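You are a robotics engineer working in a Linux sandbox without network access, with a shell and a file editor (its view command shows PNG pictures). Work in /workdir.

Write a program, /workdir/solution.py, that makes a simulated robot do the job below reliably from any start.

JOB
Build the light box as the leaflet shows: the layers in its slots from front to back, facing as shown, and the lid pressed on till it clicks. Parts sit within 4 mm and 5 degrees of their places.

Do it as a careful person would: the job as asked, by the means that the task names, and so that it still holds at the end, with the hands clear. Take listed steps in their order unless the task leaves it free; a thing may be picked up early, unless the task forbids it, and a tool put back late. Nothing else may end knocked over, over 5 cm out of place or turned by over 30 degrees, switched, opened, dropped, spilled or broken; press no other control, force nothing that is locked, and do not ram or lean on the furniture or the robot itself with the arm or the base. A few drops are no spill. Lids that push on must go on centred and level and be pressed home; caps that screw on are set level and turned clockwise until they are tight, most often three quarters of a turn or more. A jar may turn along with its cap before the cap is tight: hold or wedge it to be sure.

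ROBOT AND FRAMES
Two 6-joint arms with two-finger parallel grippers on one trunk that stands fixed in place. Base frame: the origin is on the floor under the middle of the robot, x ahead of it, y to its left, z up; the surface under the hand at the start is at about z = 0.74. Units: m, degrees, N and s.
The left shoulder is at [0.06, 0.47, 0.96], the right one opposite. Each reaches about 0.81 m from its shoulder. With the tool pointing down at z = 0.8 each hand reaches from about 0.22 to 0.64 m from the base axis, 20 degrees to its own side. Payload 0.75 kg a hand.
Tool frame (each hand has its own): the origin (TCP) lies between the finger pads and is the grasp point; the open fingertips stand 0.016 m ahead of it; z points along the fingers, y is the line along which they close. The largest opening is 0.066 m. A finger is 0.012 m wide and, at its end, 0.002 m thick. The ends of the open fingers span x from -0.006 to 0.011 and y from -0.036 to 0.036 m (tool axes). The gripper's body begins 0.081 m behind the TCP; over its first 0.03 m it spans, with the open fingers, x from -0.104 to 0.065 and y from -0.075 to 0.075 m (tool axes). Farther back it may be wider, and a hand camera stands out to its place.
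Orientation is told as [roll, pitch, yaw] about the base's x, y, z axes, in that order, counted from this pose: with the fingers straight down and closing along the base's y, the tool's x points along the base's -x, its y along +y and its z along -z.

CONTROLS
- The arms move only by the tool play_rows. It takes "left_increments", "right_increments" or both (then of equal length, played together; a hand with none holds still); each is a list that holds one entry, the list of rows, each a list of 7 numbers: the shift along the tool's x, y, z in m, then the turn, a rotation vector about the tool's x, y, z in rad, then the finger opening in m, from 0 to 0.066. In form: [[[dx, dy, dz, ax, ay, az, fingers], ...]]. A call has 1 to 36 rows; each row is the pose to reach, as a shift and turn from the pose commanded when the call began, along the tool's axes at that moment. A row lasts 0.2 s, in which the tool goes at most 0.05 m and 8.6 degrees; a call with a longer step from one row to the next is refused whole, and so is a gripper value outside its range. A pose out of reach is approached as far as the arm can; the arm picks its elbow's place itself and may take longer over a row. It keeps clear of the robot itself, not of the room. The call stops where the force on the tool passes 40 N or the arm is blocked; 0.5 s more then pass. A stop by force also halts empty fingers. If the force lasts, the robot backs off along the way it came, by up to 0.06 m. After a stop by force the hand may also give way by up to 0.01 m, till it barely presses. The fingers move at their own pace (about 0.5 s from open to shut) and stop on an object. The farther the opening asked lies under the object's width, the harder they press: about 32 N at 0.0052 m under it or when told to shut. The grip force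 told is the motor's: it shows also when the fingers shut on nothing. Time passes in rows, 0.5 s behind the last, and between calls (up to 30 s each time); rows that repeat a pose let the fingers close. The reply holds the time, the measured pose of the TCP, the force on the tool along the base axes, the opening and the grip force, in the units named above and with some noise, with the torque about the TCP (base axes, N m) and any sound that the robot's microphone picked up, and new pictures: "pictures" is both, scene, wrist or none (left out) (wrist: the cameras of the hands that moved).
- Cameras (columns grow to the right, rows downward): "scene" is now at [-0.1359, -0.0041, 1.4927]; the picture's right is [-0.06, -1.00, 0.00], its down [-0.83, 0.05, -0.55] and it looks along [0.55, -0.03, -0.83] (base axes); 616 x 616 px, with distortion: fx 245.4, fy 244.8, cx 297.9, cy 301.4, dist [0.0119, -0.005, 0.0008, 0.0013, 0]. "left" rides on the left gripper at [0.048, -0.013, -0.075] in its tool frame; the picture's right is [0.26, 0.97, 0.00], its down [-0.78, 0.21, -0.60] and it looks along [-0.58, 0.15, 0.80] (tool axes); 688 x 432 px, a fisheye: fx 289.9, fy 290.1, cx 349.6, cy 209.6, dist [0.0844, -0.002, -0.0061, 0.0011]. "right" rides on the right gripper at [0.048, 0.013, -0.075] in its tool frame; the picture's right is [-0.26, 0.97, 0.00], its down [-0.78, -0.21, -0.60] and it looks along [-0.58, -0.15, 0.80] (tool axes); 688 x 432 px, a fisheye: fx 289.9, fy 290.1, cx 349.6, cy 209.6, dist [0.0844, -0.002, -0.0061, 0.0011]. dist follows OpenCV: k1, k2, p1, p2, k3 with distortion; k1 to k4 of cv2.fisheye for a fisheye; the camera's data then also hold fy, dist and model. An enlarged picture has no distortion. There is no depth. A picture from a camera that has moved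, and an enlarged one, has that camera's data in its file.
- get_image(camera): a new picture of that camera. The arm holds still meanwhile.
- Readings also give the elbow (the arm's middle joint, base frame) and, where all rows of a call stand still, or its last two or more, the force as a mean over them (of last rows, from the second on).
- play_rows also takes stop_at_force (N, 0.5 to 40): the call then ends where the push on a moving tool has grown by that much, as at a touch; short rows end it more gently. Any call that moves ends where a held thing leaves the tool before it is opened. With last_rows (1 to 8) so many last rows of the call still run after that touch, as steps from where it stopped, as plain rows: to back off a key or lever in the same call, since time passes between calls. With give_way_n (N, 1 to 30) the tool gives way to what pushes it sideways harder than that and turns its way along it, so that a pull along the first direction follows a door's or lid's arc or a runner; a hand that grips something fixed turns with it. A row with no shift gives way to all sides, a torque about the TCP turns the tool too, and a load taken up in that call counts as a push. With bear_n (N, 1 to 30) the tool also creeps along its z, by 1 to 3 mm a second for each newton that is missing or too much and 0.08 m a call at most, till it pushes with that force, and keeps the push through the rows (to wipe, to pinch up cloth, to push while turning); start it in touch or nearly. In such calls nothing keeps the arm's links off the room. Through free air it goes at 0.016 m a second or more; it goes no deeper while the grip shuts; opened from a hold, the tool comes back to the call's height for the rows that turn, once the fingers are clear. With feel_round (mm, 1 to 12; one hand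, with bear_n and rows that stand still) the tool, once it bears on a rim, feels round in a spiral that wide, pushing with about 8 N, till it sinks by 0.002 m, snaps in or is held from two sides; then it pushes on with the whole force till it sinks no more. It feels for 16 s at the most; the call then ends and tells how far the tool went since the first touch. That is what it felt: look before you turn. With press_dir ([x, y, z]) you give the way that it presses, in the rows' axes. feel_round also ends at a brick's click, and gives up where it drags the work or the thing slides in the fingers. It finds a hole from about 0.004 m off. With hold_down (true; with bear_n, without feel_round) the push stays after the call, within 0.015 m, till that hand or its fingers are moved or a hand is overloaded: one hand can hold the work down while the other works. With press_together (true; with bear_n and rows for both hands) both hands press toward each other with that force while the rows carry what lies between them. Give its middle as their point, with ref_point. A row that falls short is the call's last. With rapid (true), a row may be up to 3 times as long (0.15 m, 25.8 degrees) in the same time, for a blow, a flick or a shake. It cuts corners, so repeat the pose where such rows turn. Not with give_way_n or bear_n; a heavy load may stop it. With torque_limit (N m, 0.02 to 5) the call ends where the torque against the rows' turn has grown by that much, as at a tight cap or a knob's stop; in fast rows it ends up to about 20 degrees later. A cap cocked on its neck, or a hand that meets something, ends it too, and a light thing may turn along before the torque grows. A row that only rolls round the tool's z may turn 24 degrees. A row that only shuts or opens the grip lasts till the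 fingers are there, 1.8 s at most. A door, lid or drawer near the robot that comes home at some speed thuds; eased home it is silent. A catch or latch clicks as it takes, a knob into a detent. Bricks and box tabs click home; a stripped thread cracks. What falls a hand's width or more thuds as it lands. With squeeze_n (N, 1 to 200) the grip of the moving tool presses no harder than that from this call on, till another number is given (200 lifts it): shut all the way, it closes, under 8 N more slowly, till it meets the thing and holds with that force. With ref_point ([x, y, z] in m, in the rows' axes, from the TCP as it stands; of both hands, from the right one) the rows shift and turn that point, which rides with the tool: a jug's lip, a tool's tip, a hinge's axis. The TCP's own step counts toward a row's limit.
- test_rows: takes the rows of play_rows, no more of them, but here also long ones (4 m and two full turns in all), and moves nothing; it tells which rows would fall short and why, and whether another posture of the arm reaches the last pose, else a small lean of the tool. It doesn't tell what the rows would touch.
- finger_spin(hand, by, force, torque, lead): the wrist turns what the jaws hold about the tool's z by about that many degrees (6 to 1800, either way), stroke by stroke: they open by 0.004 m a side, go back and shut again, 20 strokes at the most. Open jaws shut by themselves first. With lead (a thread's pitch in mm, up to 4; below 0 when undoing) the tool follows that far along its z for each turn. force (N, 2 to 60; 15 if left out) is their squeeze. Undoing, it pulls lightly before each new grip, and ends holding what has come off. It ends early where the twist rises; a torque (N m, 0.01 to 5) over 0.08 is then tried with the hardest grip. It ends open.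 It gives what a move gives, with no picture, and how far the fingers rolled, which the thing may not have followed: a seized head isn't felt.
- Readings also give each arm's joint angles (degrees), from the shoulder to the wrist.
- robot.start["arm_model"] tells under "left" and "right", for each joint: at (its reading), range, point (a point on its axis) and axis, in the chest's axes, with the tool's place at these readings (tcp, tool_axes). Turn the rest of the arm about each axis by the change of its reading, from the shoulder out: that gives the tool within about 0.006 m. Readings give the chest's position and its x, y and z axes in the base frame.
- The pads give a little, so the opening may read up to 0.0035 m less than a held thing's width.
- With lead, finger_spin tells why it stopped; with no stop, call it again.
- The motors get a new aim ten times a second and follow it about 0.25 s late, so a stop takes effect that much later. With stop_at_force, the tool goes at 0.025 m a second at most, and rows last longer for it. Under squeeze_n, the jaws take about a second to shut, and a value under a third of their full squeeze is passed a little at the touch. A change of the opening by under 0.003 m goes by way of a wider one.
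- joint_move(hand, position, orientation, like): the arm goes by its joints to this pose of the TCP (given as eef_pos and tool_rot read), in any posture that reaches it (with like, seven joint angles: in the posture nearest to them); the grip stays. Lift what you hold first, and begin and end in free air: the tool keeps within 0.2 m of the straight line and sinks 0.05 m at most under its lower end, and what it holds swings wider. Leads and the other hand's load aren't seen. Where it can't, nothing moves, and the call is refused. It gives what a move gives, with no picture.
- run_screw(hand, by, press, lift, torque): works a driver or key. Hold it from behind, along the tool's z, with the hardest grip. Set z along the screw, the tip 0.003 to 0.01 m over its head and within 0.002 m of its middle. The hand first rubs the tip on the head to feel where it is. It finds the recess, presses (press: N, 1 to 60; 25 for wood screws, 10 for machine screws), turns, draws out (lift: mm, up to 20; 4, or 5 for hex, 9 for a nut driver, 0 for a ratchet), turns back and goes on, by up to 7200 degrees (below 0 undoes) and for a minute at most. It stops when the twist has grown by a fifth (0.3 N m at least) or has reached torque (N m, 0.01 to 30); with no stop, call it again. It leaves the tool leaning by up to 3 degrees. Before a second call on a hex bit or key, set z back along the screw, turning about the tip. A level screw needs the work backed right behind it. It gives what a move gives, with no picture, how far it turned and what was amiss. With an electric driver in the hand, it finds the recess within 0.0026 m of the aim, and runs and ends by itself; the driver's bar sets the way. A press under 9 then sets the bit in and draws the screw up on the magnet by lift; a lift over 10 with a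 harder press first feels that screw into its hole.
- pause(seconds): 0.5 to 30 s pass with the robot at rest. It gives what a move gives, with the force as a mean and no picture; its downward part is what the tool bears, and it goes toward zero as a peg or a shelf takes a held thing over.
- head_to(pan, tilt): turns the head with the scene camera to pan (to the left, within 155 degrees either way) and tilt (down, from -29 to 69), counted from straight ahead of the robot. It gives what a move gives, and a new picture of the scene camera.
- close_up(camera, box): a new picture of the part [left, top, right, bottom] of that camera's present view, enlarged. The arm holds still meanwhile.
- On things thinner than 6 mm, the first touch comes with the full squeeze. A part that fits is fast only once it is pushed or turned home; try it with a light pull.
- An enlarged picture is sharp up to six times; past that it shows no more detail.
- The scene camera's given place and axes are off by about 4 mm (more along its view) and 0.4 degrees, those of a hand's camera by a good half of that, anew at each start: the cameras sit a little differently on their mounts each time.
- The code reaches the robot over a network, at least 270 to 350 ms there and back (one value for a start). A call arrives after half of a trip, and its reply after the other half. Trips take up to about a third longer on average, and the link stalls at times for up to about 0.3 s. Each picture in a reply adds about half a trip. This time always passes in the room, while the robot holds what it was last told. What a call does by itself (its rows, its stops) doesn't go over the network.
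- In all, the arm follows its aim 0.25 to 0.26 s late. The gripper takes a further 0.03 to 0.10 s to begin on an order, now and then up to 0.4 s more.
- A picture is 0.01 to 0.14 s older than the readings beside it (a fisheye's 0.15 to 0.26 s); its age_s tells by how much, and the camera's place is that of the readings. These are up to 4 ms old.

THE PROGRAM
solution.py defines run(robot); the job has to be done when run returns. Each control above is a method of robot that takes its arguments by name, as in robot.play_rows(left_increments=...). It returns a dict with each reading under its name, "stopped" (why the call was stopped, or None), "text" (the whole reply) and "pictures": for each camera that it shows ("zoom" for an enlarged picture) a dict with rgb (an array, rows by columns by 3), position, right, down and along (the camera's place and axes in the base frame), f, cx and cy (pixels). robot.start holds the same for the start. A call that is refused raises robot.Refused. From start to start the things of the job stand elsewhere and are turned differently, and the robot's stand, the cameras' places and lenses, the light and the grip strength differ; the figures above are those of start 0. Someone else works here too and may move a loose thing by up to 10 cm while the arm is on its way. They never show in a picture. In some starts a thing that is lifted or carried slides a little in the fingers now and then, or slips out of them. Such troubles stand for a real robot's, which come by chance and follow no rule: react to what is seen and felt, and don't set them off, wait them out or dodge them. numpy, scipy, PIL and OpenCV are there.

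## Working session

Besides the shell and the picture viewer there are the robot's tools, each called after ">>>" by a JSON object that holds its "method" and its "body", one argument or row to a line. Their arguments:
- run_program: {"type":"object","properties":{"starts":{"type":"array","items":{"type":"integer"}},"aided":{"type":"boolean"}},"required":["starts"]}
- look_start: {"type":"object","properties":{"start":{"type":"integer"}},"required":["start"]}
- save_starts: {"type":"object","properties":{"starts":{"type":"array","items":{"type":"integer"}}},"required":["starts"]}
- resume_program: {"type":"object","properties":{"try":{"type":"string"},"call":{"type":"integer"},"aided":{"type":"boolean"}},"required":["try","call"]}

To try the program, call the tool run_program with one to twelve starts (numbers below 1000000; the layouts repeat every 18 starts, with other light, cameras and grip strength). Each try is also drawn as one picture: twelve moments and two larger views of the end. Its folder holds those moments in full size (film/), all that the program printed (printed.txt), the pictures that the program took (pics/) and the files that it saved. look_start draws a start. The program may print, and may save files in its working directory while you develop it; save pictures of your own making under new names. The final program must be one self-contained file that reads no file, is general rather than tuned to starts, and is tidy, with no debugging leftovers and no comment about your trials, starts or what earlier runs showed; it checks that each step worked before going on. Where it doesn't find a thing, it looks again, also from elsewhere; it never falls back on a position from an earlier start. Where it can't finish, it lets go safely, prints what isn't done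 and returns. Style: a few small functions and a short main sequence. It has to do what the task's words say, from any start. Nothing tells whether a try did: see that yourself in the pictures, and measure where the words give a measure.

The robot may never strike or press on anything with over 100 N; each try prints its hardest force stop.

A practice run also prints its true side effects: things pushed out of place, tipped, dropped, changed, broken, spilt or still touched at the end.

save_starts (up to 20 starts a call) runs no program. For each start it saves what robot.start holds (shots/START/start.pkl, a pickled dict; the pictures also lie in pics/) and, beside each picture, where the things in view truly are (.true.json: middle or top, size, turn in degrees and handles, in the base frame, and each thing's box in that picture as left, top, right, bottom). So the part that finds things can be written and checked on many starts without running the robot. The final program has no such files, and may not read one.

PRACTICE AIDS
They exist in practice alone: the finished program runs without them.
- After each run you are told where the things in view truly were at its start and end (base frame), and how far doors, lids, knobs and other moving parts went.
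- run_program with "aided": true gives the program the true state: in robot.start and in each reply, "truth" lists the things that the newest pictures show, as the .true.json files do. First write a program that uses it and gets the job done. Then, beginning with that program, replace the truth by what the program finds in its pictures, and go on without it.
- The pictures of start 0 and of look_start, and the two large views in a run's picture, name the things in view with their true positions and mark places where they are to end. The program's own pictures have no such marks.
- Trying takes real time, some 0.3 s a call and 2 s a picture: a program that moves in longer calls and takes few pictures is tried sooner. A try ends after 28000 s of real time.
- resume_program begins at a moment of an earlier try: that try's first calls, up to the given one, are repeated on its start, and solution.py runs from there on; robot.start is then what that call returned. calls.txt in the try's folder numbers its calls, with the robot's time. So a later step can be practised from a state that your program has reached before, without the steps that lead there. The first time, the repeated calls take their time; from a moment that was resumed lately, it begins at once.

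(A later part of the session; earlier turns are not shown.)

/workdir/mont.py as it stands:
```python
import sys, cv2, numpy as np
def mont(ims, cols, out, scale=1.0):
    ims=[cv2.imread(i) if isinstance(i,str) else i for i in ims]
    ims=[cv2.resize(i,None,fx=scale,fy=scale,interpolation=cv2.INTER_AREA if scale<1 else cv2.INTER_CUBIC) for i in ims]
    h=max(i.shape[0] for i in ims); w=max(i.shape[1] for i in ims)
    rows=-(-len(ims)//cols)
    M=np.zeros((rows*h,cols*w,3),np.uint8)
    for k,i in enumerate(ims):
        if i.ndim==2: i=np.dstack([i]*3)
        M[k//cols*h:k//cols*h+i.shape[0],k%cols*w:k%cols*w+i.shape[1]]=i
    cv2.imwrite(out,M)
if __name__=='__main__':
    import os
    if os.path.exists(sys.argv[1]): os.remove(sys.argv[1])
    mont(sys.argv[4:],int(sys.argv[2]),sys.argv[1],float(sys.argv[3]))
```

```bash
cd /workdir && sed -n 760,1317p solution.py
```

```text
        thing.quality, thing.lost = quality, False

    def confirm(self, thing):
        """Looks whether a thing still stands in its place."""
        if thing.fallen:
            return
        if thing not in self.layers:
            self.locate(thing)
        elif track(thing, [self.head.zoom(apply(thing.T, (0, 0, 70)), 150)], self.scene, IN_GROOVE) < FOUND:
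            thing.lose("is not where it was")

    def look_for(self, thing):
        """Searches the board and the table beside it for the frame or the lid, with one camera after another."""
        areas = [self.standing(self.board.T @ shift(x, 20)) for x in (0, -440, 440)]
        yaws = range(-90, 270 if thing is self.frame else 90, 5)
        for camera in self.cameras:
            results = [(0.0, thing.T)]
            for area in areas:
                offsets = grid(area, 150, 200)
                if thing is self.lid:
                    offsets = offsets[~self.frame.contains(apply(inv(self.frame.T), area[:3, 3] + offsets), 40)]
                view = camera.zoom(apply(area, (0, 0, 40)), 270)
                poses = [area @ turn("z", yaw) for yaw in yaws]
                results.append((search(thing, view, self.scene, poses, offsets, STANDING), thing.T))
            thing.quality, thing.T = max(results, key=lambda result: result[0])
            if thing.quality > FOUND + 0.08:
                return
        raise Trouble(f"the {thing.name} was not found")

    def rise(self, arm, height=235):
        """Lifts a hand straight up till it is clear of everything on the board."""
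        missing = height - gap(self.board.T, arm.hand.T)[2]
        if missing > 10:
            arm.move(shift(z=missing) @ arm.hand.T)
        if not arm.aim_known:
            arm.jump(arm.aim)

    def rest(self, *arms):
        """Takes hands out of the way, to where their cameras see the board's front from the side."""
        for arm in arms:
            goal = self.board.T @ grasp(305 * arm.side, -200, 270, 90 + 76 * arm.side, 25)
            if np.abs(gap(goal, arm.hand.T)).max() > 25:
                self.rise(arm)
                arm.opening = 66
                arm.hand.offset = arm.offset_at_rest
                arm.swing(goal)


def find_board(bench):
    """Finds the board and levels the head camera by it."""
    guess = shift(470, 40, 748) @ turn("z", -90)
    for pan, tilt in ((4, 48), (-8, 42), (16, 54)):
        bench.head.read(bench.robot.head_to(pan=pan, tilt=tilt))
        bench.head.gain[:] = 1
        search(bench.board, bench.head.zoom(guess[:3, 3], 600), [bench.board],
               [guess @ turn("z", yaw) for yaw in range(-30, 31, 2)], grid(guess, 280, 160, 7), (6, 6, 6, 0.4, 0.4, 1))
        view = bench.head.zoom(apply(bench.board.T, (0, 0, 30)), 400)
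        if find_layers(bench, view):
            level = shift(*bench.board.T[:3, 3]) @ turn("z", gap(np.eye(4), bench.board.T)[5])
            bench.head.T = level @ inv(bench.board.T) @ bench.head.T
            bench.board.T = level
            return
    raise Trouble("the board with its nine layers was not found")


def find_layers(bench, view):
    """Tells by colour which layer stands in which groove, then fits each of them."""
    board, layers = bench.board, bench.layers
    scene, leans = [board] + layers, (-3, -1.5, 0, 1.5, 3)
    grooves = [shift(x, y) for x, ys in RACKS.items() for y in ys]
    bars = [[apply(board.T @ groove @ turn("x", lean), TOP_BAR) for lean in leans] for groove in grooves]
    cost = [np.median(unlike(view.sample(view.project(bars)), layer.colour), 2).min(1) for layer in layers]
    for layer, k in zip(layers, linear_sum_assignment(cost)[1]):
        layer.parent, layer.offset, layer.groove = board, grooves[k], grooves[k]
    balance(view, layers, scene)
    views = [view] + [bench.head.zoom(apply(board.T, (x, 0, 50)), 190) for x in RACKS]
    for spread in ((3, 3, 3, 0.3, 0.3, 0.4), (2, 2, 2, 0.3, 0.3, 0.3)):
        board.T = fit(scene, views, scene, board.T, spread)[0] @ board.T
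        qualities = [track(layer, views, scene, IN_GROOVE) for layer in layers]
    return min(qualities) > FOUND


def find_window(bench):
    """Tells the frame's front from its back by the edges of its window."""
    frame, results = bench.frame, []
    views = [camera.zoom(apply(frame.T, (0, 0, 60)), 170) for camera in bench.cameras]
    for frame.T in (frame.T, frame.T @ turn("z", 180)):
        track(frame, views, bench.scene, STANDING)
        quality = fit([window_outline(frame)], views, bench.scene, frame.T, np.multiply(STANDING, 0.1))[1]
        results.append((quality, frame.T))
    frame.T = max(results, key=lambda result: result[0])[1]


def views_from_above(bench, places):
    """Pictures of places on the board from both hands, which hover on several sides of them."""
    views = []
    for arm in bench.arms:
        for (x, y), yaw in itertools.product(places, (100, 20)):
            tool = bench.board.T @ grasp(x, y, 80, 90 + yaw * arm.side, 25) @ shift(z=-220)
            if arm.strain(tool) < 1:
                arm.swing(tool)
                with contextlib.suppress(Trouble):
                    views.append(bench.sight(arm, 1.2).freeze(arm.hand))
        bench.rest(arm)
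    return views


def find_again(bench, thing):
    """Finds a lost thing: the lid or a layer in any pose below the way it was carried, else by a wide search."""
    ends = [gap(bench.board.T, T)[:2] for T in thing.trail + [thing.T]]
    middle, last = np.mean(ends, 0), thing.T
    guess = pose(last[:3, :3], apply(bench.board.T, (*middle, 70)))
    turns, likely = (22, 22, 40), [last]
    if thing in bench.layers:
        turns, likely = (40, 50, 25), [last, bench.board.T @ thing.groove, bench.frame.T @ thing.seat]
    spread = np.r_[np.ptp(ends, axis=0) / 3 + 40, 40, turns]
    thing.parent, thing.offset, thing.edges, thing.fallen = None, NOWHERE, thing.outline, False
    if thing is not bench.frame:
        views = views_from_above(bench, ends if np.ptp(ends, axis=0).max() > 100 else [middle])
        views.append(bench.head.zoom(guess[:3, 3], 3 * spread[:2].max() + 80))
        thing.fallen = hunt(thing, views, bench.things, guess, spread, likely) > FOUND + 0.1
    if not thing.fallen:
        thing.T = last
        if thing in bench.layers:
            thing.lose("was not found")
        bench.look_for(thing)
    thing.lost, thing.trail = False, []


def survey(bench):
    """Clears the view, finds all things and checks each hand's camera against its fingers."""
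    for arm in bench.arms:
        arm.jump(shift(*arm.shoulder) @ grasp(240, 0, 110, 45 * arm.side, 10))
    find_board(bench)
    bench.look_for(bench.frame)
    bench.look_for(bench.lid)
    for arm in bench.arms:
        bench.rest(arm)
        fingers = finger_outline(arm.hand, arm.width, arm.camera.offset[:3, 3])
        view, before = arm.camera.wide(), arm.camera.offset
        if orient(arm.camera, view, [fingers], [], arm.camera.T, (2, 2, 3, 0.1, 0.1, 0.2)) < FOUND:
            arm.camera.offset = before
        balance(bench.sight(arm, 1.5, view), bench.layers, bench.scene)
        arm.offset_at_rest = arm.hand.offset
    find_window(bench)


# ---------------------------------------------------------------- taking and setting down

def take(bench, arm, thing, grip, opening, widths):
    """Brings the open fingers over a thing, looks again, closes them on it and checks the hold."""
    bench.rest(bench.spare(arm))
    bench.rise(arm)
    arm.opening = opening
    planned = thing.T
    arm.swing(raised(planned @ grip, max(60, 200 - gap(bench.board.T, planned @ grip)[2])))
    for height, doubt in ((35, 1.0), (12, 0.5)):
        bench.confirm(thing)
        if np.abs(gap(planned, thing.T)).max() > 12:
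            raise Trouble(f"the {thing.name} has been moved")
        bench.sight(arm, doubt)
        arm.move(raised(thing.T @ grip, height), step=12)
    arm.settle(arm.hand, thing.T @ grip, [PADS], (1.5, 1.5, 1.5))
    arm.fingers(0)
    thing.attach(arm.hand)
    arm.held, arm.grip, arm.taken, arm.unloaded = thing, grip, (thing.T, thing.offset), arm.sag.copy()
    if not (arm.holds() and widths[0] < arm.width < widths[1]):
        release(arm, None, opening)
        thing.lose("was missed by the fingers")


def release(arm, onto, opening):
    """Opens the fingers and draws them up off the thing."""
    arm.held.attach(onto)
    arm.held.trail, arm.held = [], None
    arm.fingers(opening)
    arm.move(raised(arm.hand.T, 35), step=6)


def set_down(bench, arm, goal, opening):
    """Lowers the held frame or lid till it stands, and lets go."""
    thing = arm.held
    if thing.T[2, 3] > goal[2, 3] + 40:
        arm.carry(shift(z=25) @ goal)
    arm.carry(shift(z=4) @ goal, step=8, free=False)
    arm.sag = arm.unloaded
    arm.carry(goal, step=2, free=False)
    v = gap(goal, thing.T)
    thing.T, thing.quality, thing.fallen = goal @ twist(v * (1, 1, 0, 0, 0, 1)), 1.0, False
    release(arm, None, opening)
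    bench.rise(arm)


def aloft(bench, thing, T):
    """The pose above T in which a thing clears the layers, even if it swings down in the fingers."""
    lowest = apply(inv(bench.board.T) @ T, thing.outline[:, 0])[:, 2].min()
    return shift(z=152 + 0.9 * abs(thing.swing) - lowest) @ T


def fly(bench, arm, goal):
    """Draws the held thing straight up and carries it above a pose."""
    thing = arm.held
    up = aloft(bench, thing, thing.T)
    if up[2, 3] > thing.T[2, 3] + 25:
        arm.carry(shift(z=25) @ thing.T, step=5, free=False)
    arm.carry(up)
    arm.carry(*(aloft(bench, thing, T) for T in between(up, aloft(bench, thing, goal), 24, 4.4)))


def easiest(options):
    """Of (arm, tool poses, handicap, result) the result that strains its arm least."""
    rated = [(max(map(arm.strain, poses)), handicap, result) for arm, poses, handicap, result in options]
    if not rated:
        raise Trouble("there is no room for the fingers")
    return min(rated, key=lambda entry: entry[0] ** 2 + entry[1] + 9 * (entry[0] > 1))[::2]


# ---------------------------------------------------------------- making room

def layer_grasp(bench, layer, frame_pose):
    """The strain and the (arm, grip) with which a layer is best taken to its slot."""
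    seat, options = frame_pose @ layer.seat, []
    stations = (layer.T, layer.T @ shift(z=120), seat, seat @ shift(z=120))
    for arm, tilt in itertools.product(bench.arms, (22, 30, 38, 46)):
        grip, swung = (grasp(layer.tab, 0, 109, 90 + 90 * arm.side, lean) @ shift(z=7)
                       for lean in (tilt, tilt + arm.side * layer.swing))
        handicap = (tilt / 50) ** 2 + arm.strain(stations[-1] @ swung) / 2
        options.append((arm, [T @ grip for T in stations], handicap, (arm, grip)))
    return easiest(options)


def rim_grasp(bench, layer, frame_pose):
    """The same for a fallen layer, which may be taken anywhere along its top, clear of the other things."""
    seat, others = frame_pose @ layer.seat, [thing for thing in bench.things if thing is not layer]
    stations = (layer.T, aloft(bench, layer, layer.T), seat @ shift(z=20), seat @ shift(z=130))
    spots = [(layer.tab, z) for z in (104, 109, 114)] + [(x, 97) for x in range(-60, 61, 15) if x != layer.tab]
    options = []
    for (x, z), yaw, tilt in itertools.product(spots, (0, 180), range(-70, 71, 10)):
        grip = grasp(x, 0, z, yaw, tilt)
        crowd = sum(crowding(others, raised(layer.T @ grip, height), opening, 2.5)
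                    for height, opening in ((15, 18), (0, 18), (0, 9), (0, 2)))
        handicap = crowd / 10 + abs(z - 106) / 40 + (tilt / 70) ** 2 + 2 * (1 + (layer.T @ grip)[2, 2])
        options += [(arm, [T @ grip for T in stations], handicap, (arm, grip)) for arm in bench.arms if crowd < 20]
    return easiest(options)


def work_spot(bench):
    """The pose at the front of the lane between the racks in which the frame is easiest to fill."""
    spots = [(abs(yaw) / 150, bench.board.T @ shift(x, -78 + abs(yaw) / 2) @ turn("z", yaw))
             for yaw in (-20, -10, 0, 10, 20) for x in np.linspace(-1, 1, 3) * (32 - 0.7 * abs(yaw))]
    return min(spots, key=lambda s: s[0] + max(layer_grasp(bench, layer, s[1])[0] for layer in bench.layers))[1]


def lid_grasp(bench, goals):
    """The strain and the (arm, grip, goal) with which the lid is best taken to one of some poses."""
    lid = bench.lid
    grips = [(tilt, grasp(0, 0, LID_TOP + 11, yaw, tilt)) for yaw in range(0, 360, 30) for tilt in (0, 12, 24, 36)]
    others = [bench.board, bench.frame] + bench.layers
    grips = [(tilt, grip) for tilt, grip in grips if not crowding(others, lid.T @ grip, 50, 2)]
    routes = [[lid.T] + between(aloft(bench, lid, lid.T), aloft(bench, lid, goal), 70, 15) + [goal] for goal in goals]
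    return easiest((arm, [T @ grip for T in route], tilt / 40, (arm, grip, route[-1]))
                   for arm in bench.arms for tilt, grip in grips for route in routes)


def lift_lid(bench, goals):
    """Takes the lid by its knob and carries it above one of some poses, just over the layers."""
    strain, (arm, grip, goal) = lid_grasp(bench, goals)
    if strain > 1.15:
        raise Trouble("the lid is out of reach")
    take(bench, arm, bench.lid, grip, 50, (18, 30))
    fly(bench, arm, goal)
    return arm, goal


def set_lid_aside(bench):
    """Puts the lid on the table beside the board, by the arm that is nearer to the work."""
    bench.confirm(bench.lid)
    if abs(gap(bench.board.T, bench.lid.T)[0]) > 360:
        return
    side = min(bench.arms, key=lambda arm: np.linalg.norm(arm.shoulder - work_spot(bench)[:3, 3])).side
    place = bench.board.T @ shift(425 * side, -40, -BOARD_THICKNESS)
    arm, goal = lift_lid(bench, [place @ turn("z", yaw) for yaw in (90, -90, 60, -120, 120, -60)])
    set_down(bench, arm, goal, 50)
    bench.locate(bench.lid)


def frame_routes(bench, spot):
    """Ways for the frame to the spot: to the middle of the lane, round either way, then across."""
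    frame = bench.frame.T
    x, y = gap(bench.board.T, spot)[:2]
    yaw = gap(frame, spot)[5]
    middle = pose(frame[:3, :3], apply(bench.board.T, (x if abs(yaw) < 15 else 0, y, 0)))
    for angle in (yaw, yaw - 360 * np.sign(yaw)):
        turning = [middle @ turn("z", a) for a in np.linspace(0, angle, int(abs(angle) / 12) + 2)[1:]]
        yield [frame] + between(frame, middle, 25) + turning + between(turning[-1], spot, 25)


def shift_frame(bench, spot):
    """Takes the frame by a wall and moves it as far toward the spot as one hold allows."""
    walls = [(0, 50, 0), (0, -49, 0), (72, 0, 90), (-72, 0, 90)]
    plans = []
    for route, arm, (x, y, yaw), flip, tilt in itertools.product(frame_routes(bench, spot), bench.arms, walls,
                                                                 (0, 180), (0, 15, 30, 42)):
        grip = grasp(x, y, FRAME_TOP - 13, yaw + flip, tilt)
        strains = list(itertools.takewhile(lambda s: s < 1, (arm.strain(T @ grip) for T in route)))
        if len(strains) > 1:
            cost = len(route) - len(strains) + max(strains) ** 2 + tilt / 60 + 0.3 * (y < 0)
            plans.append((cost, arm, grip, route[1:len(strains)]))
    for cost, arm, grip, route in sorted(plans, key=lambda plan: plan[0]):
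        if not any(crowding(bench.layers + [bench.lid], T @ grip, 36, 6) for T in (bench.frame.T, route[-1])):
            take(bench, arm, bench.frame, grip, 36, (1, 20))
            arm.carry(shift(z=12) @ bench.frame.T, step=4)
            arm.carry(*(shift(z=10) @ T for T in route), step=13, free=False)
            return set_down(bench, arm, route[-1], 36)
    raise Trouble("the frame is out of reach")


def bring_frame(bench):
    """Brings the frame to where both arms reach all its slots."""
    spot = work_spot(bench)
    for _ in range(5):
        bench.locate(bench.frame)
        if (np.abs(gap(spot, bench.frame.T)) < (14, 14, 5, 3, 3, 7)).all():
            return
        shift_frame(bench, spot)
    raise Trouble("the frame did not get to the front of the board")


# ---------------------------------------------------------------- building

CORNERS = np.array([(-69, 0, 0), (69, 0, 0)])


def two_views(bench, arm, point, doubt):
    """Pictures of a place from the head and from the hand that is not at work."""
    spare = bench.spare(arm)
    views = [camera.zoom(point, 175) for camera in (bench.head, spare.camera)]
    if np.linalg.norm(apply(inv(bench.frame.T), point)[:2]) < 80:
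        bench.locate(bench.frame, views[0])
    bench.sight(spare, doubt, views[1])
    return views


def watch(bench, arm, doubt):
    """Measures where the held thing truly hangs, also after a slide in the fingers."""
    held = arm.held
    views = two_views(bench, arm, apply(bench.standing(held.T), (0, 0, 120)), doubt)
    before, pivot = held.offset, shift(*apply(inv(held.offset), PADS))
    for turns, scale, good in ((SLIDES, doubt, FOUND + 0.1), (SLIDES + SWINGS, 1.3, FOUND - 0.05)):
        guesses = [held.T @ pivot @ turn("xy", angles) @ inv(pivot) for angles in turns]
        quality = choose(held, guesses, views, bench.scene, np.multiply(scale, IN_FINGERS), inv(before))
        if quality > good:
            return
        held.offset = before
    raise Trouble(f"the {held.name} is not in the fingers as it was")


def enter_slot(bench, arm):
    """Lines the held layer up over its slot and sees that both lower corners go in."""
    layer = arm.held
    mouth = Body(bench.frame, layer.seat @ shift(z=FRAME_TOP - FRAME_FLOOR))
    fly(bench, arm, mouth.T)
    watch(bench, arm, 1.0)
    for _ in range(7):
        arm.settle(layer, mouth.T @ shift(z=21), CORNERS, (3, 2, 3), tries=4)
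        watch(bench, arm, 0.6)
        if not arm.settle(layer, mouth.T @ shift(z=21), CORNERS, (6, 4, 6), tries=0):
            continue
        arm.settle(layer, mouth.T @ shift(z=6), CORNERS, (1.5, 1.5, 3))
        arm.settle(layer, mouth.T @ shift(z=2), CORNERS, (1.5, 2, 2), tries=4)
        arm.carry(mouth.T @ shift(z=-11), step=2.5, free=False)
        watch(bench, arm, 0.5)
        corners = apply(inv(mouth.T) @ layer.T, CORNERS)
        if np.abs(corners[:, 1]).max() < 4.5 and corners[:, 2].max() < -4:
            return
        arm.carry(shift(z=25) @ layer.T, step=5)
    raise Trouble(f"the {layer.name} did not go into its slot")


def slide_down(bench, arm):
    """Slides the held layer down its slot. A hand that holds it low or leans far lets go early."""
    layer = arm.held
    lean = np.degrees(np.arccos(-layer.offset[2, 2]))
    lowest = 4 + 1.5 * max(0, 107 - apply(arm.grip, PADS)[2], lean - 58)
    for height in np.arange(lowest, FRAME_TOP - FRAME_FLOOR - 12, 22)[::-1]:
        arm.carry(bench.frame.T @ layer.seat @ shift(z=height), step=5, free=False)
    release(arm, bench.frame, 9)


def take_layer(bench, layer):
    """Takes a layer with the arm that reaches both it and its slot, unless an arm holds it already."""
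    for arm in bench.arms:
        if arm.held is layer:
            return arm
    plan, opening = (rim_grasp, 18) if layer.fallen else (layer_grasp, 26)
    strain, (arm, grip) = plan(bench, layer, bench.frame.T)
    if strain > 1.15 and not layer.fallen:
        bring_frame(bench)
        strain, (arm, grip) = plan(bench, layer, bench.frame.T)
    if strain > 1.15:
        raise Trouble(f"the {layer.name} is out of reach")
    take(bench, arm, layer, grip, opening, (0, 2.1))
    return arm


def insert(layer, bench):
    """Puts a layer into its slot, unless it has fallen in by itself, and checks the height of its tab."""
    arm, top = bench.arms[0], shift(z=90)
    if np.abs(gap(bench.frame.T @ layer.seat @ top, layer.T @ top)).max() > 3.5:
        arm = take_layer(bench, layer)
        enter_slot(bench, arm)
        slide_down(bench, arm)
    layer.parent, layer.offset, layer.edges, layer.fallen = bench.frame, layer.seat, layer.tab_outline, False
    views = two_views(bench, arm, apply(bench.frame.T, (0, 0, 100)), 0.3)
    quality = track(layer, views, bench.scene, (1, 0.5, 3, 0.1, 0.3, 0.2))
    height, layer.offset = gap(layer.seat, layer.offset)[2], layer.seat
    if quality < FOUND or height > 2.5:
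        layer.lose("is not seated")


LID_CORNERS = np.array(list(itertools.product((-80, 80), (-52, 52), [0])))


def lid_height(bench):
    """How high the lid's highest corner stands over the frame's foot."""
    return apply(inv(bench.frame.T) @ bench.lid.T, LID_CORNERS)[:, 2].max()


def set_lid_on(bench):
    """Lowers the lid, centred and level, over the frame's rim."""
    lid, frame = bench.lid, bench.frame
    bench.confirm(lid)
    arm, _ = lift_lid(bench, [frame.T @ shift(z=LID_SEAT)])
    watch(bench, arm, 1.0)
    arm.settle(lid, frame.T @ shift(z=FRAME_TOP + 19), LID_CORNERS, (1.5, 1.5, 3))
    bench.robot.clicked = False
    for _ in range(6):
        arm.settle(lid, frame.T @ shift(z=FRAME_TOP + 5), LID_CORNERS, (1, 1, 2))
        watch(bench, arm, 0.4)
        arm.settle(lid, frame.T @ shift(z=FRAME_TOP + 2), LID_CORNERS, (0.8, 0.8, 1.5))
        for height in (FRAME_TOP - 2, LID_SEAT, LID_SEAT - 2):
            arm.carry(frame.T @ shift(z=height), step=2, free=False)
        watch(bench, arm, 0.4)
        if bench.robot.clicked or lid_height(bench) < FRAME_TOP - 2:
            return arm
    raise Trouble("the lid did not go over the frame's rim")


def press_lid(bench, arm):
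    """Presses the held lid down, harder and harder till it clicks, then eases off and lets go."""
    def press(force):
        arm.play([arm.aim] * 8, bear_n=force, press_dir=(-arm.hand.T[2, :3]).tolist())

    for force in (16, 22, 30):
        if not bench.robot.clicked:
            press(force)
    press(1)
    bench.lid.T = bench.frame.T @ shift(z=LID_SEAT)
    release(arm, bench.frame, 50)


def close_lid(bench):
    """Puts the lid on and checks that it has clicked and sits on the frame."""
    lid = bench.lid
    bench.rest(*bench.arms)
    if not (bench.robot.clicked and lid.parent is bench.frame):
        press_lid(bench, set_lid_on(bench))
        bench.rest(*bench.arms)
    views = two_views(bench, bench.arms[0], apply(bench.frame.T, (0, 0, 100)), 1.0)
    quality = track(lid, views, bench.scene, (1, 1, 3, 1, 1, 0.5))
    if not bench.robot.clicked:
        lid.lose("did not click")
    if quality < FOUND or lid_height(bench) > FRAME_TOP - 2:
        raise Trouble("the lid has clicked but does not seem to sit level")


# ---------------------------------------------------------------- the job

def put_back(bench, arm):
    """Sets the held thing down where it was taken; the frame, and a lid that has clicked, stay where they are."""
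    thing = arm.held
    if thing is bench.frame:
        set_down(bench, arm, bench.standing(thing.T), 36)
    elif thing is bench.lid and bench.robot.clicked and np.abs(gap(bench.frame.T, thing.T)[:2]).max() < 10:
        press_lid(bench, arm)
    else:
        origin, thing.offset = arm.taken
        fly(bench, arm, origin)
        arm.settle(thing, shift(z=RACK_TOP + 4) @ origin, CORNERS, (1.5, 1, 2))
        set_down(bench, arm, origin, arm.width + 20)
        thing.lost = thing is not bench.lid


def free_hand(bench, arm, keep=()):
    """Empties a hand, unless it still holds one of the things to keep, and takes it out of the way."""
    if arm.held and not arm.holds():
        arm.held.attach(None)
        arm.held.lost, arm.held = True, None
    if arm.held in keep:
        return
    if arm.held:
        put_back(bench, arm)
    arm.fingers(max(arm.opening, min(arm.width + 6, 66)))
    bench.rest(arm)


def recover(bench, keep):
    """Frees the hands and finds again what was lost."""
    for arm in bench.arms:
        arm.aim_known = False
        free_hand(bench, arm, keep)
    view = bench.head.zoom(apply(bench.board.T, (0, 0, 30)), 400)
    track(bench.board, [view], bench.scene, (3, 3, 0.1, 0.02, 0.02, 0.7))
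    for thing in (bench.frame, bench.lid):
        with contextlib.suppress(Trouble):
            if thing.parent is None and not thing.lost:
                bench.confirm(thing)
    for thing in bench.things:
        if thing.lost:
            find_again(bench, thing)


def attempt(bench, step):
    """Tries a step a few times and tells whether it worked."""
    for again in range(6):
        try:
            if again and step is not survey:
                recover(bench, keep=bench.layers if again == 1 else ())
            step(bench)
            return True
        except (Trouble, bench.robot.Refused) as trouble:
            print("Trouble:", trouble)
    return False


def stand_back(bench):
    """Leaves both hands empty and clear of the work."""
    for arm in bench.arms:
        with contextlib.suppress(Trouble, bench.robot.Refused):
            free_hand(bench, arm)
        with contextlib.suppress(Trouble, bench.robot.Refused):
            if arm.held:
                release(arm, None, 40)
                bench.rest(arm)


def run(robot):
    bench = Bench(Listener(robot))
    if not attempt(bench, survey):
        print("Nothing is done: the parts were not found.")
        return
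    steps = [("set the lid aside", set_lid_aside), ("bring the frame into reach", bring_frame)]
    steps += [(f"insert the {layer.name}", functools.partial(insert, layer)) for layer in bench.layers]
    steps += [("press the lid on", close_lid)]
    while steps and attempt(bench, steps[0][1]):
        steps.pop(0)
    stand_back(bench)
    print("Not done: " + ", ".join(name for name, _ in steps) if steps else "The light box is built.")
```

```bash
cd /workdir && python3 mont.py /tmp/m189.png 4 0.5 runs/024_start189/pics/030_zoom.png runs/024_start189/pics/032_zoom.png runs/024_start189/pics/033_zoom.png runs/024_start189/pics/052_zoom.png runs/024_start189/pics/053_zoom.png runs/024_start189/pics/056_zoom.png runs/024_start189/pics/059_zoom.png runs/024_start189/pics/063_zoom.png; ls runs/024_start189/film
```

```text
00_0s.png
01_27s.png
02_67s.png
03_90s.png
04_112s.png
05_196s.png
06_245s.png
07_344s.png
08_424s.png
09_526s.png
10_727s.png
11_779s.png
```

View /tmp/m189.png

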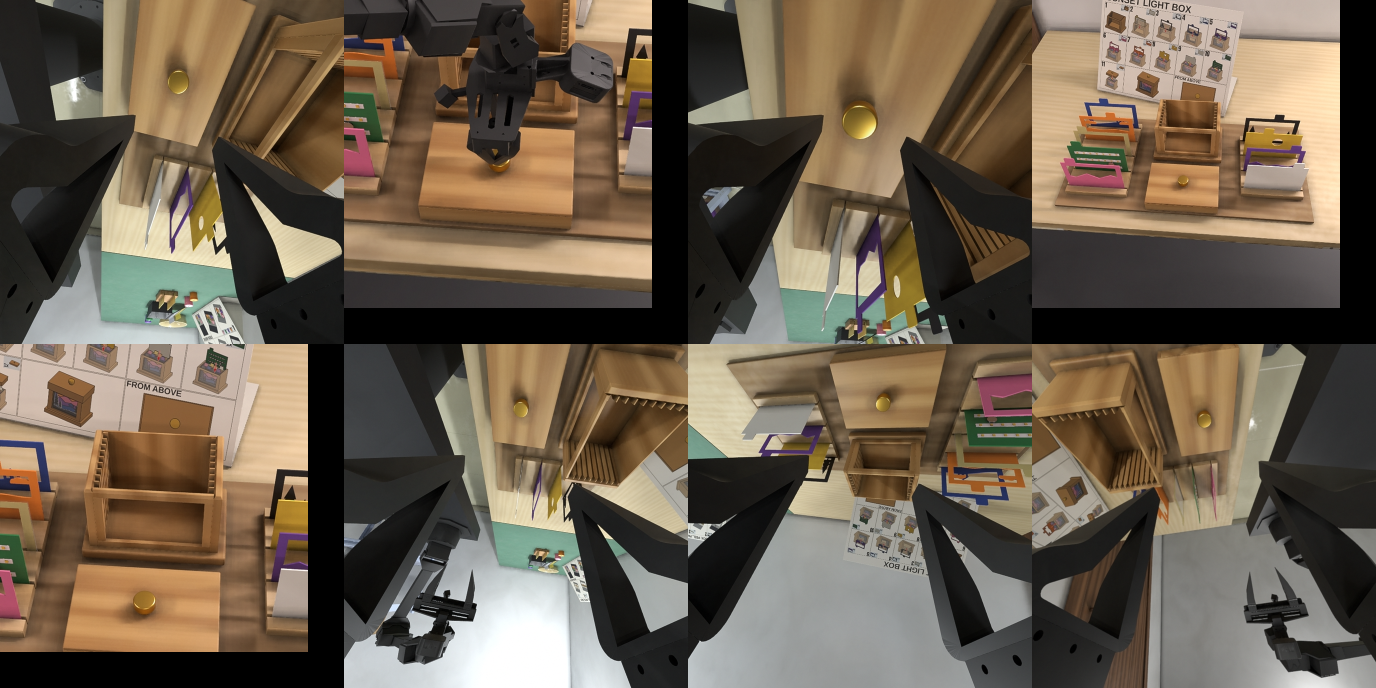

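>>> {"method": "run_program", "body": {
  "starts": [192,193,194,195,196,197,198,199,200,201,202,203]
}}

```text
start 192: the program ran to its end; ended at 658 s after 399 calls; force stops 0; side effects: none; picture: runs/025_start192/film.png
truly, at the start (base frame, m): oak light box frame middle [0.524, 0.083, 0.808], turned 1.0 degrees; clear front pane middle [0.431, 0.275, 0.807], turned -90.0 degrees; black card layer middle [0.506, -0.155, 0.807], turned -90.0 degrees; blue card layer middle [0.532, 0.275, 0.807], turned -90.0 degrees; purple card layer middle [0.407, -0.155, 0.807], turned -90.0 degrees; pink card layer middle [0.332, 0.275, 0.807], turned -90.0 degrees; orange card layer middle [0.482, 0.275, 0.807], turned -90.0 degrees; yellow card layer middle [0.456, -0.155, 0.807], turned -90.0 degrees; white diffuser sheet middle [0.357, -0.155, 0.807], turned -90.0 degrees; green lamp panel middle [0.38, 0.275, 0.808], turned -90.0 degrees; oak light box lid middle [0.343, 0.06, 0.773], turned -90.0 degrees; card layer board middle [0.43, 0.06, 0.751], turned -90.0 degrees
truly, at the end (base frame, m): oak light box frame middle [0.364, 0.022, 0.808], turned -90.0 degrees; clear front pane middle [0.323, 0.023, 0.823], turned -90.0 degrees; black card layer middle [0.333, 0.023, 0.823], turned -90.0 degrees; blue card layer middle [0.343, 0.022, 0.823], turned -90.0 degrees; purple card layer middle [0.353, 0.023, 0.823], turned -90.0 degrees; pink card layer middle [0.364, 0.023, 0.823], turned -90.0 degrees; orange card layer middle [0.374, 0.022, 0.823], turned -90.0 degrees; green lamp panel middle [0.403, 0.022, 0.823], turned -90.0 degrees; oak light box lid middle [0.364, 0.022, 0.886], turned -90.0 degrees
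The light box is built.

start 193: the program ran to its end; ended at 718 s after 424 calls; force stops 0; side effects: none; picture: runs/025_start193/film.png
truly, at the start (base frame, m): oak light box frame middle [0.527, 0.049, 0.808], turned 131.0 degrees; clear front pane middle [0.431, 0.275, 0.807], turned -90.0 degrees; black card layer middle [0.506, -0.155, 0.807], turned -90.0 degrees; blue card layer middle [0.532, 0.275, 0.807], turned -90.0 degrees; purple card layer middle [0.407, -0.155, 0.807], turned -90.0 degrees; pink card layer middle [0.332, 0.275, 0.807], turned -90.0 degrees; orange card layer middle [0.482, 0.275, 0.807], turned -90.0 degrees; yellow card layer middle [0.456, -0.155, 0.807], turned -90.0 degrees; white diffuser sheet middle [0.357, -0.155, 0.807], turned -90.0 degrees; green lamp panel middle [0.38, 0.275, 0.808], turned -90.0 degrees; oak light box lid middle [0.343, 0.06, 0.773], turned -90.0 degrees; card layer board middle [0.43, 0.06, 0.751], turned -90.0 degrees
truly, at the end (base frame, m): oak light box frame middle [0.358, 0.032, 0.808], turned -90.0 degrees; clear front pane middle [0.317, 0.032, 0.823], turned -90.0 degrees; black card layer middle [0.327, 0.032, 0.823], turned -90.0 degrees; blue card layer middle [0.337, 0.032, 0.823], turned -90.0 degrees; purple card layer middle [0.347, 0.031, 0.823], turned -90.0 degrees; pink card layer middle [0.358, 0.032, 0.823], turned -90.0 degrees; orange card layer middle [0.368, 0.032, 0.823], turned -90.0 degrees; yellow card layer middle [0.379, 0.032, 0.823], turned -90.0 degrees; white diffuser sheet middle [0.389, 0.032, 0.823], turned -90.0 degrees; green lamp panel middle [0.399, 0.032, 0.823], turned -90.0 degrees; oak light box lid middle [0.358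, 0.032, 0.886], turned -90.0 degrees
The light box is built.

start 194: the program ran to its end; ended at 639 s after 402 calls; force stops 0; side effects: none; picture: runs/025_start194/film.png
truly, at the start (base frame, m): oak light box frame middle [0.576, 0.21, 0.808], turned -179.0 degrees; clear front pane middle [0.482, 0.377, 0.807], turned -91.0 degrees; black card layer middle [0.55, -0.055, 0.807], turned -91.0 degrees; blue card layer middle [0.583, 0.375, 0.807], turned -91.0 degrees; purple card layer middle [0.451, -0.053, 0.807], turned -91.0 degrees; pink card layer middle [0.383, 0.378, 0.807], turned -91.0 degrees; orange card layer middle [0.533, 0.376, 0.807], turned -91.0 degrees; yellow card layer middle [0.5, -0.054, 0.807], turned -91.0 degrees; white diffuser sheet middle [0.4, -0.052, 0.807], turned -91.0 degrees; green lamp panel middle [0.431, 0.377, 0.808], turned -91.0 degrees; oak light box lid middle [0.39, 0.163, 0.773], turned -91.0 degrees; card layer board middle [0.477, 0.162, 0.751], turned -91.0 degrees
truly, at the end (base frame, m): oak light box frame middle [0.395, 0.165, 0.808], turned -92.0 degrees; clear front pane middle [0.354, 0.168, 0.823], turned -92.0 degrees; black card layer middle [0.364, 0.166, 0.823], turned -92.0 degrees; blue card layer middle [0.374, 0.165, 0.823], turned -92.0 degrees; purple card layer middle [0.386, 0.166, 0.823], turned -92.0 degrees; pink card layer middle [0.395, 0.164, 0.823], turned -92.0 degrees; orange card layer middle [0.406, 0.165, 0.823], turned -92.0 degrees; yellow card layer middle [0.416, 0.164, 0.823], turned -92.0 degrees; white diffuser sheet middle [0.426, 0.164, 0.823], turned -92.0 degrees; green lamp panel middle [0.436, 0.163, 0.823], turned -92.0 degrees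; oak light box lid middle [0.395, 0.165, 0.886], turned -92.0 degrees
The light box is built.

start 195: the program ran to its end; ended at 703 s after 416 calls; force stops 0; side effects: none; picture: runs/025_start195/film.png
truly, at the start (base frame, m): oak light box frame middle [0.492, 0.06, 0.808], turned -90.0 degrees; clear front pane middle [0.431, 0.275, 0.807], turned -90.0 degrees; black card layer middle [0.506, -0.155, 0.807], turned -90.0 degrees; blue card layer middle [0.532, 0.275, 0.807], turned -90.0 degrees; purple card layer middle [0.407, -0.155, 0.807], turned -90.0 degrees; pink card layer middle [0.332, 0.275, 0.807], turned -90.0 degrees; orange card layer middle [0.482, 0.275, 0.807], turned -90.0 degrees; yellow card layer middle [0.457, -0.155, 0.807], turned -90.0 degrees; white diffuser sheet middle [0.357, -0.155, 0.807], turned -90.0 degrees; green lamp panel middle [0.38, 0.275, 0.808], turned -90.0 degrees; oak light box lid middle [0.343, 0.06, 0.773], turned -90.0 degrees; card layer board middle [0.43, 0.06, 0.751], turned -90.0 degrees; light box leaflet middle [0.729, -0.025, 0.873], turned -85.0 degrees
truly, at the end (base frame, m): oak light box frame middle [0.358, 0.037, 0.808], turned -100.0 degrees; clear front pane middle [0.317, 0.043, 0.823], turned -100.0 degrees; black card layer middle [0.327, 0.042, 0.823], turned -100.0 degrees; blue card layer middle [0.337, 0.041, 0.823], turned -100.0 degrees; purple card layer middle [0.347, 0.038, 0.823], turned -100.0 degrees; pink card layer middle [0.358, 0.036, 0.823], turned -100.0 degrees; orange card layer middle [0.368, 0.036, 0.823], turned -100.0 degrees; white diffuser sheet middle [0.388, 0.033, 0.823], turned -100.0 degrees; green lamp panel middle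 [0.397, 0.03, 0.823], turned -99.0 degrees; oak light box lid middle [0.358, 0.037, 0.886], turned -99.0 degrees
The light box is built.

start 196: the program ran to its end; ended at 670 s after 412 calls; force stops 0; side effects: none; picture: runs/025_start196/film.png
truly, at the start (base frame, m): oak light box frame middle [0.542, 0.06, 0.808], turned -90.0 degrees; clear front pane middle [0.482, 0.275, 0.807], turned -90.0 degrees; black card layer middle [0.556, -0.155, 0.807], turned -90.0 degrees; blue card layer middle [0.582, 0.275, 0.807], turned -90.0 degrees; purple card layer middle [0.457, -0.155, 0.807], turned -90.0 degrees; pink card layer middle [0.382, 0.275, 0.807], turned -90.0 degrees; orange card layer middle [0.532, 0.275, 0.807], turned -90.0 degrees; yellow card layer middle [0.506, -0.155, 0.807], turned -90.0 degrees; white diffuser sheet middle [0.406, -0.155, 0.807], turned -90.0 degrees; green lamp panel middle [0.43, 0.275, 0.808], turned -90.0 degrees; oak light box lid middle [0.393, 0.06, 0.773], turned -90.0 degrees; card layer board middle [0.48, 0.06, 0.751], turned -90.0 degrees
truly, at the end (base frame, m): oak light box frame middle [0.403, 0.028, 0.808], turned -90.0 degrees; clear front pane middle [0.361, 0.028, 0.823], turned -90.0 degrees; black card layer middle [0.373, 0.028, 0.823], turned -90.0 degrees; blue card layer middle [0.382, 0.028, 0.823], turned -90.0 degrees; purple card layer middle [0.392, 0.028, 0.823], turned -90.0 degrees; pink card layer middle [0.402, 0.028, 0.823], turned -90.0 degrees; orange card layer middle [0.414, 0.028, 0.823], turned -90.0 degrees; green lamp panel middle [0.444, 0.028, 0.823], turned -90.0 degrees; oak light box lid middle [0.403, 0.028, 0.886], turned -90.0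 degrees
The light box is built.

start 197: the program ran to its end; ended at 684 s after 419 calls; force stops 0; side effects: none; picture: runs/025_start197/film.png
truly, at the start (base frame, m): oak light box frame middle [0.562, 0.097, 0.808], turned -70.0 degrees; clear front pane middle [0.481, 0.325, 0.807], turned -90.0 degrees; black card layer middle [0.556, -0.105, 0.807], turned -90.0 degrees; blue card layer middle [0.582, 0.325, 0.807], turned -90.0 degrees; purple card layer middle [0.457, -0.105, 0.807], turned -90.0 degrees; pink card layer middle [0.382, 0.325, 0.807], turned -90.0 degrees; orange card layer middle [0.532, 0.325, 0.807], turned -90.0 degrees; yellow card layer middle [0.506, -0.105, 0.807], turned -90.0 degrees; white diffuser sheet middle [0.406, -0.105, 0.807], turned -90.0 degrees; green lamp panel middle [0.43, 0.325, 0.808], turned -90.0 degrees; oak light box lid middle [0.393, 0.11, 0.773], turned -90.0 degrees; card layer board middle [0.48, 0.11, 0.751], turned -90.0 degrees
truly, at the end (base frame, m): oak light box frame middle [0.409, 0.079, 0.808], turned -97.0 degrees; clear front pane middle [0.367, 0.084, 0.823], turned -97.0 degrees; black card layer middle [0.378, 0.083, 0.823], turned -97.0 degrees; blue card layer middle [0.388, 0.082, 0.823], turned -97.0 degrees; purple card layer middle [0.398, 0.08, 0.823], turned -97.0 degrees; pink card layer middle [0.409, 0.079, 0.823], turned -97.0 degrees; orange card layer middle [0.419, 0.077, 0.823], turned -97.0 degrees; green lamp panel middle [0.448, 0.075, 0.823], turned -97.0 degrees; oak light box lid middle [0.409, 0.079, 0.886], turned -96.0 degrees
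The light box is built.

start 198: the program ran to its end; ended at 699 s after 432 calls; force stops 0; side effects: none; picture: runs/025_start198/film.png
truly, at the start (base frame, m): oak light box frame middle [0.546, -0.026, 0.808], turned -100.0 degrees; clear front pane middle [0.426, 0.177, 0.807], turned -88.0 degrees; black card layer middle [0.512, -0.25, 0.807], turned -88.0 degrees; blue card layer middle [0.526, 0.18, 0.807], turned -88.0 degrees; purple card layer middle [0.413, -0.253, 0.807], turned -88.0 degrees; pink card layer middle [0.326, 0.175, 0.807], turned -88.0 degrees; orange card layer middle [0.476, 0.179, 0.807], turned -88.0 degrees; yellow card layer middle [0.462, -0.252, 0.807], turned -88.0 degrees; white diffuser sheet middle [0.362, -0.254, 0.807], turned -88.0 degrees; green lamp panel middle [0.375, 0.176, 0.808], turned -88.0 degrees; oak light box lid middle [0.331, -0.034, 0.773], turned -79.0 degrees; card layer board middle [0.43, -0.037, 0.751], turned -88.0 degrees
truly, at the end (base frame, m): oak light box frame middle [0.353, -0.006, 0.808], turned -89.0 degrees; clear front pane middle [0.311, -0.007, 0.823], turned -89.0 degrees; black card layer middle [0.321, -0.007, 0.823], turned -89.0 degrees; blue card layer middle [0.332, -0.006, 0.823], turned -89.0 degrees; purple card layer middle [0.342, -0.005, 0.823], turned -89.0 degrees; pink card layer middle [0.352, -0.006, 0.823], turned -89.0 degrees; orange card layer middle [0.362, -0.006, 0.823], turned -90.0 degrees; yellow card layer middle [0.372, -0.005, 0.823], turned -89.0 degrees; white diffuser sheet middle [0.383, -0.005, 0.823], turned -89.0 degrees; green lamp panel middle [0.393, -0.006, 0.823], turned -89.0 degrees; oak light box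 lid middle [0.353, -0.006, 0.886], turned -90.0 degrees
The light box is built.

start 199: the program ran to its end; ended at 677 s after 417 calls; force stops 0; side effects: none; picture: runs/025_start199/film.png
truly, at the start (base frame, m): oak light box frame middle [0.492, 0.11, 0.808], turned -90.0 degrees; clear front pane middle [0.431, 0.325, 0.807], turned -90.0 degrees; black card layer middle [0.506, -0.105, 0.807], turned -90.0 degrees; blue card layer middle [0.531, 0.325, 0.807], turned -90.0 degrees; purple card layer middle [0.407, -0.105, 0.807], turned -90.0 degrees; pink card layer middle [0.332, 0.325, 0.807], turned -90.0 degrees; orange card layer middle [0.482, 0.325, 0.807], turned -90.0 degrees; yellow card layer middle [0.457, -0.105, 0.807], turned -90.0 degrees; white diffuser sheet middle [0.356, -0.105, 0.807], turned -90.0 degrees; green lamp panel middle [0.38, 0.325, 0.808], turned -90.0 degrees; oak light box lid middle [0.343, 0.11, 0.773], turned -90.0 degrees; card layer board middle [0.43, 0.11, 0.751], turned -90.0 degrees
truly, at the end (base frame, m): oak light box frame middle [0.352, 0.082, 0.808], turned -89.0 degrees; clear front pane middle [0.311, 0.081, 0.823], turned -89.0 degrees; black card layer middle [0.321, 0.081, 0.823], turned -89.0 degrees; blue card layer middle [0.331, 0.081, 0.823], turned -89.0 degrees; purple card layer middle [0.341, 0.082, 0.823], turned -89.0 degrees; pink card layer middle [0.352, 0.081, 0.823], turned -89.0 degrees; orange card layer middle [0.362, 0.081, 0.823], turned -89.0 degrees; yellow card layer middle [0.372, 0.082, 0.823], turned -89.0 degrees; white diffuser sheet middle [0.383, 0.083, 0.823], turned -89.0 degrees; green lamp panel middle [0.393, 0.083, 0.823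], turned -89.0 degrees; oak light box lid middle [0.352, 0.082, 0.886], turned -89.0 degrees
The light box is built.

start 200: the program ran to its end; ended at 687 s after 407 calls; force stops 0; side effects: none; picture: runs/025_start200/film.png
truly, at the start (base frame, m): oak light box frame middle [0.544, 0.096, 0.808], turned -67.0 degrees; clear front pane middle [0.431, 0.325, 0.807], turned -90.0 degrees; black card layer middle [0.506, -0.105, 0.807], turned -90.0 degrees; blue card layer middle [0.531, 0.325, 0.807], turned -90.0 degrees; purple card layer middle [0.407, -0.105, 0.807], turned -90.0 degrees; pink card layer middle [0.332, 0.325, 0.807], turned -90.0 degrees; orange card layer middle [0.482, 0.325, 0.807], turned -90.0 degrees; yellow card layer middle [0.456, -0.105, 0.807], turned -90.0 degrees; white diffuser sheet middle [0.357, -0.105, 0.807], turned -90.0 degrees; green lamp panel middle [0.38, 0.325, 0.808], turned -90.0 degrees; oak light box lid middle [0.343, 0.11, 0.773], turned -90.0 degrees; card layer board middle [0.43, 0.11, 0.751], turned -90.0 degrees
truly, at the end (base frame, m): oak light box frame middle [0.354, 0.081, 0.808], turned -89.0 degrees; clear front pane middle [0.312, 0.081, 0.823], turned -89.0 degrees; black card layer middle [0.323, 0.08, 0.823], turned -89.0 degrees; blue card layer middle [0.332, 0.08, 0.823], turned -89.0 degrees; purple card layer middle [0.343, 0.081, 0.823], turned -89.0 degrees; pink card layer middle [0.353, 0.082, 0.823], turned -89.0 degrees; orange card layer middle [0.363, 0.081, 0.823], turned -89.0 degrees; yellow card layer middle [0.374, 0.081, 0.823], turned -89.0 degrees; white diffuser sheet middle [0.384, 0.082, 0.823], turned -90.0 degrees; green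 lamp panel middle [0.394, 0.081, 0.823], turned -89.0 degrees; oak light box lid middle [0.354, 0.081, 0.886], turned -89.0 degrees
The light box is built.

start 201: the program ran to its end; ended at 716 s after 409 calls; force stops 0; side effects: none; picture: runs/025_start201/film.png
truly, at the start (base frame, m): oak light box frame middle [0.52, -0.028, 0.808], turned -131.0 degrees; clear front pane middle [0.431, 0.175, 0.807], turned -90.0 degrees; black card layer middle [0.506, -0.255, 0.807], turned -90.0 degrees; blue card layer middle [0.532, 0.175, 0.807], turned -90.0 degrees; purple card layer middle [0.407, -0.255, 0.807], turned -90.0 degrees; pink card layer middle [0.332, 0.175, 0.807], turned -90.0 degrees; orange card layer middle [0.482, 0.175, 0.807], turned -90.0 degrees; yellow card layer middle [0.456, -0.255, 0.807], turned -90.0 degrees; white diffuser sheet middle [0.356, -0.255, 0.807], turned -90.0 degrees; green lamp panel middle [0.38, 0.175, 0.808], turned -90.0 degrees; oak light box lid middle [0.343, -0.04, 0.773], turned -90.0 degrees; card layer board middle [0.43, -0.04, 0.751], turned -90.0 degrees
truly, at the end (base frame, m): oak light box frame middle [0.36, -0.01, 0.808], turned -89.0 degrees; clear front pane middle [0.318, -0.01, 0.823], turned -89.0 degrees; black card layer middle [0.33, -0.009, 0.823], turned -89.0 degrees; blue card layer middle [0.339, -0.009, 0.823], turned -89.0 degrees; purple card layer middle [0.349, -0.01, 0.823], turned -89.0 degrees; pink card layer middle [0.36, -0.009, 0.823], turned -89.0 degrees; orange card layer middle [0.37, -0.01, 0.823], turned -89.0 degrees; yellow card layer middle [0.38, -0.01, 0.823], turned -89.0 degrees; white diffuser sheet middle [0.39, -0.009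, 0.823], turned -89.0 degrees; green lamp panel middle [0.4, -0.009, 0.823], turned -89.0 degrees; oak light box lid middle [0.36, -0.01, 0.886], turned -89.0 degrees
The light box is built.

start 202: the program ran to its end; ended at 761 s after 450 calls; force stops 0; side effects: none; picture: runs/025_start202/film.png
truly, at the start (base frame, m): oak light box frame middle [0.537, -0.035, 0.808], turned 96.0 degrees; clear front pane middle [0.431, 0.175, 0.807], turned -90.0 degrees; black card layer middle [0.506, -0.255, 0.807], turned -90.0 degrees; blue card layer middle [0.532, 0.175, 0.807], turned -90.0 degrees; purple card layer middle [0.407, -0.255, 0.807], turned -90.0 degrees; pink card layer middle [0.332, 0.175, 0.807], turned -90.0 degrees; orange card layer middle [0.482, 0.175, 0.807], turned -90.0 degrees; yellow card layer middle [0.456, -0.255, 0.807], turned -90.0 degrees; white diffuser sheet middle [0.356, -0.255, 0.807], turned -90.0 degrees; green lamp panel middle [0.38, 0.175, 0.808], turned -90.0 degrees; oak light box lid middle [0.352, -0.052, 0.773], turned 125.0 degrees; card layer board middle [0.43, -0.04, 0.751], turned -90.0 degrees; light box leaflet middle [0.73, -0.151, 0.873], turned -91.0 degrees
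truly, at the end (base frame, m): oak light box frame middle [0.362, -0.009, 0.808], turned -91.0 degrees; clear front pane middle [0.32, -0.009, 0.823], turned -91.0 degrees; black card layer middle [0.331, -0.009, 0.823], turned -90.0 degrees; blue card layer middle [0.341, -0.008, 0.823], turned -91.0 degrees; purple card layer middle [0.351, -0.008, 0.823], turned -91.0 degrees; pink card layer middle [0.362, -0.009, 0.823], turned -91.0 degrees; orange card layer middle [0.373, -0.009, 0.823], turned -91.0 degrees; yellow card layer middle [0.382, -0.009, 0.823], turned -90.0 degrees; white diffuser sheet middle [0.392, -0.009, 0.823], turned -91.0 degrees; green lamp panel middle [0.402, -0.01, 0.823], turned -91.0 degrees; oak light box lid middle [0.362, -0.009, 0.886], turned 89.0 degrees
The light box is built.

start 203: the program ran to its end; ended at 667 s after 411 calls; force stops 0; side effects: none; picture: runs/025_start203/film.png
truly, at the start (base frame, m): oak light box frame middle [0.593, 0.062, 0.808], turned -92.0 degrees; clear front pane middle [0.486, 0.275, 0.807], turned -90.0 degrees; black card layer middle [0.561, -0.155, 0.807], turned -90.0 degrees; blue card layer middle [0.586, 0.275, 0.807], turned -90.0 degrees; purple card layer middle [0.462, -0.156, 0.807], turned -90.0 degrees; pink card layer middle [0.386, 0.274, 0.807], turned -90.0 degrees; orange card layer middle [0.536, 0.275, 0.807], turned -90.0 degrees; yellow card layer middle [0.511, -0.155, 0.807], turned -90.0 degrees; white diffuser sheet middle [0.411, -0.156, 0.807], turned -90.0 degrees; green lamp panel middle [0.435, 0.274, 0.808], turned -90.0 degrees; oak light box lid middle [0.406, 0.053, 0.773], turned -152.0 degrees; card layer board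 middle [0.484, 0.06, 0.751], turned -90.0 degrees
truly, at the end (base frame, m): oak light box frame middle [0.407, 0.027, 0.808], turned -90.0 degrees; clear front pane middle [0.366, 0.027, 0.823], turned -89.0 degrees; black card layer middle [0.376, 0.026, 0.823], turned -90.0 degrees; blue card layer middle [0.387, 0.027, 0.823], turned -89.0 degrees; purple card layer middle [0.396, 0.026, 0.823], turned -90.0 degrees; pink card layer middle [0.407, 0.027, 0.823], turned -89.0 degrees; green lamp panel middle [0.448, 0.027, 0.823], turned -89.0 degrees; oak light box lid middle [0.407, 0.027, 0.886], turned -89.0 degrees
The light box is built.
```

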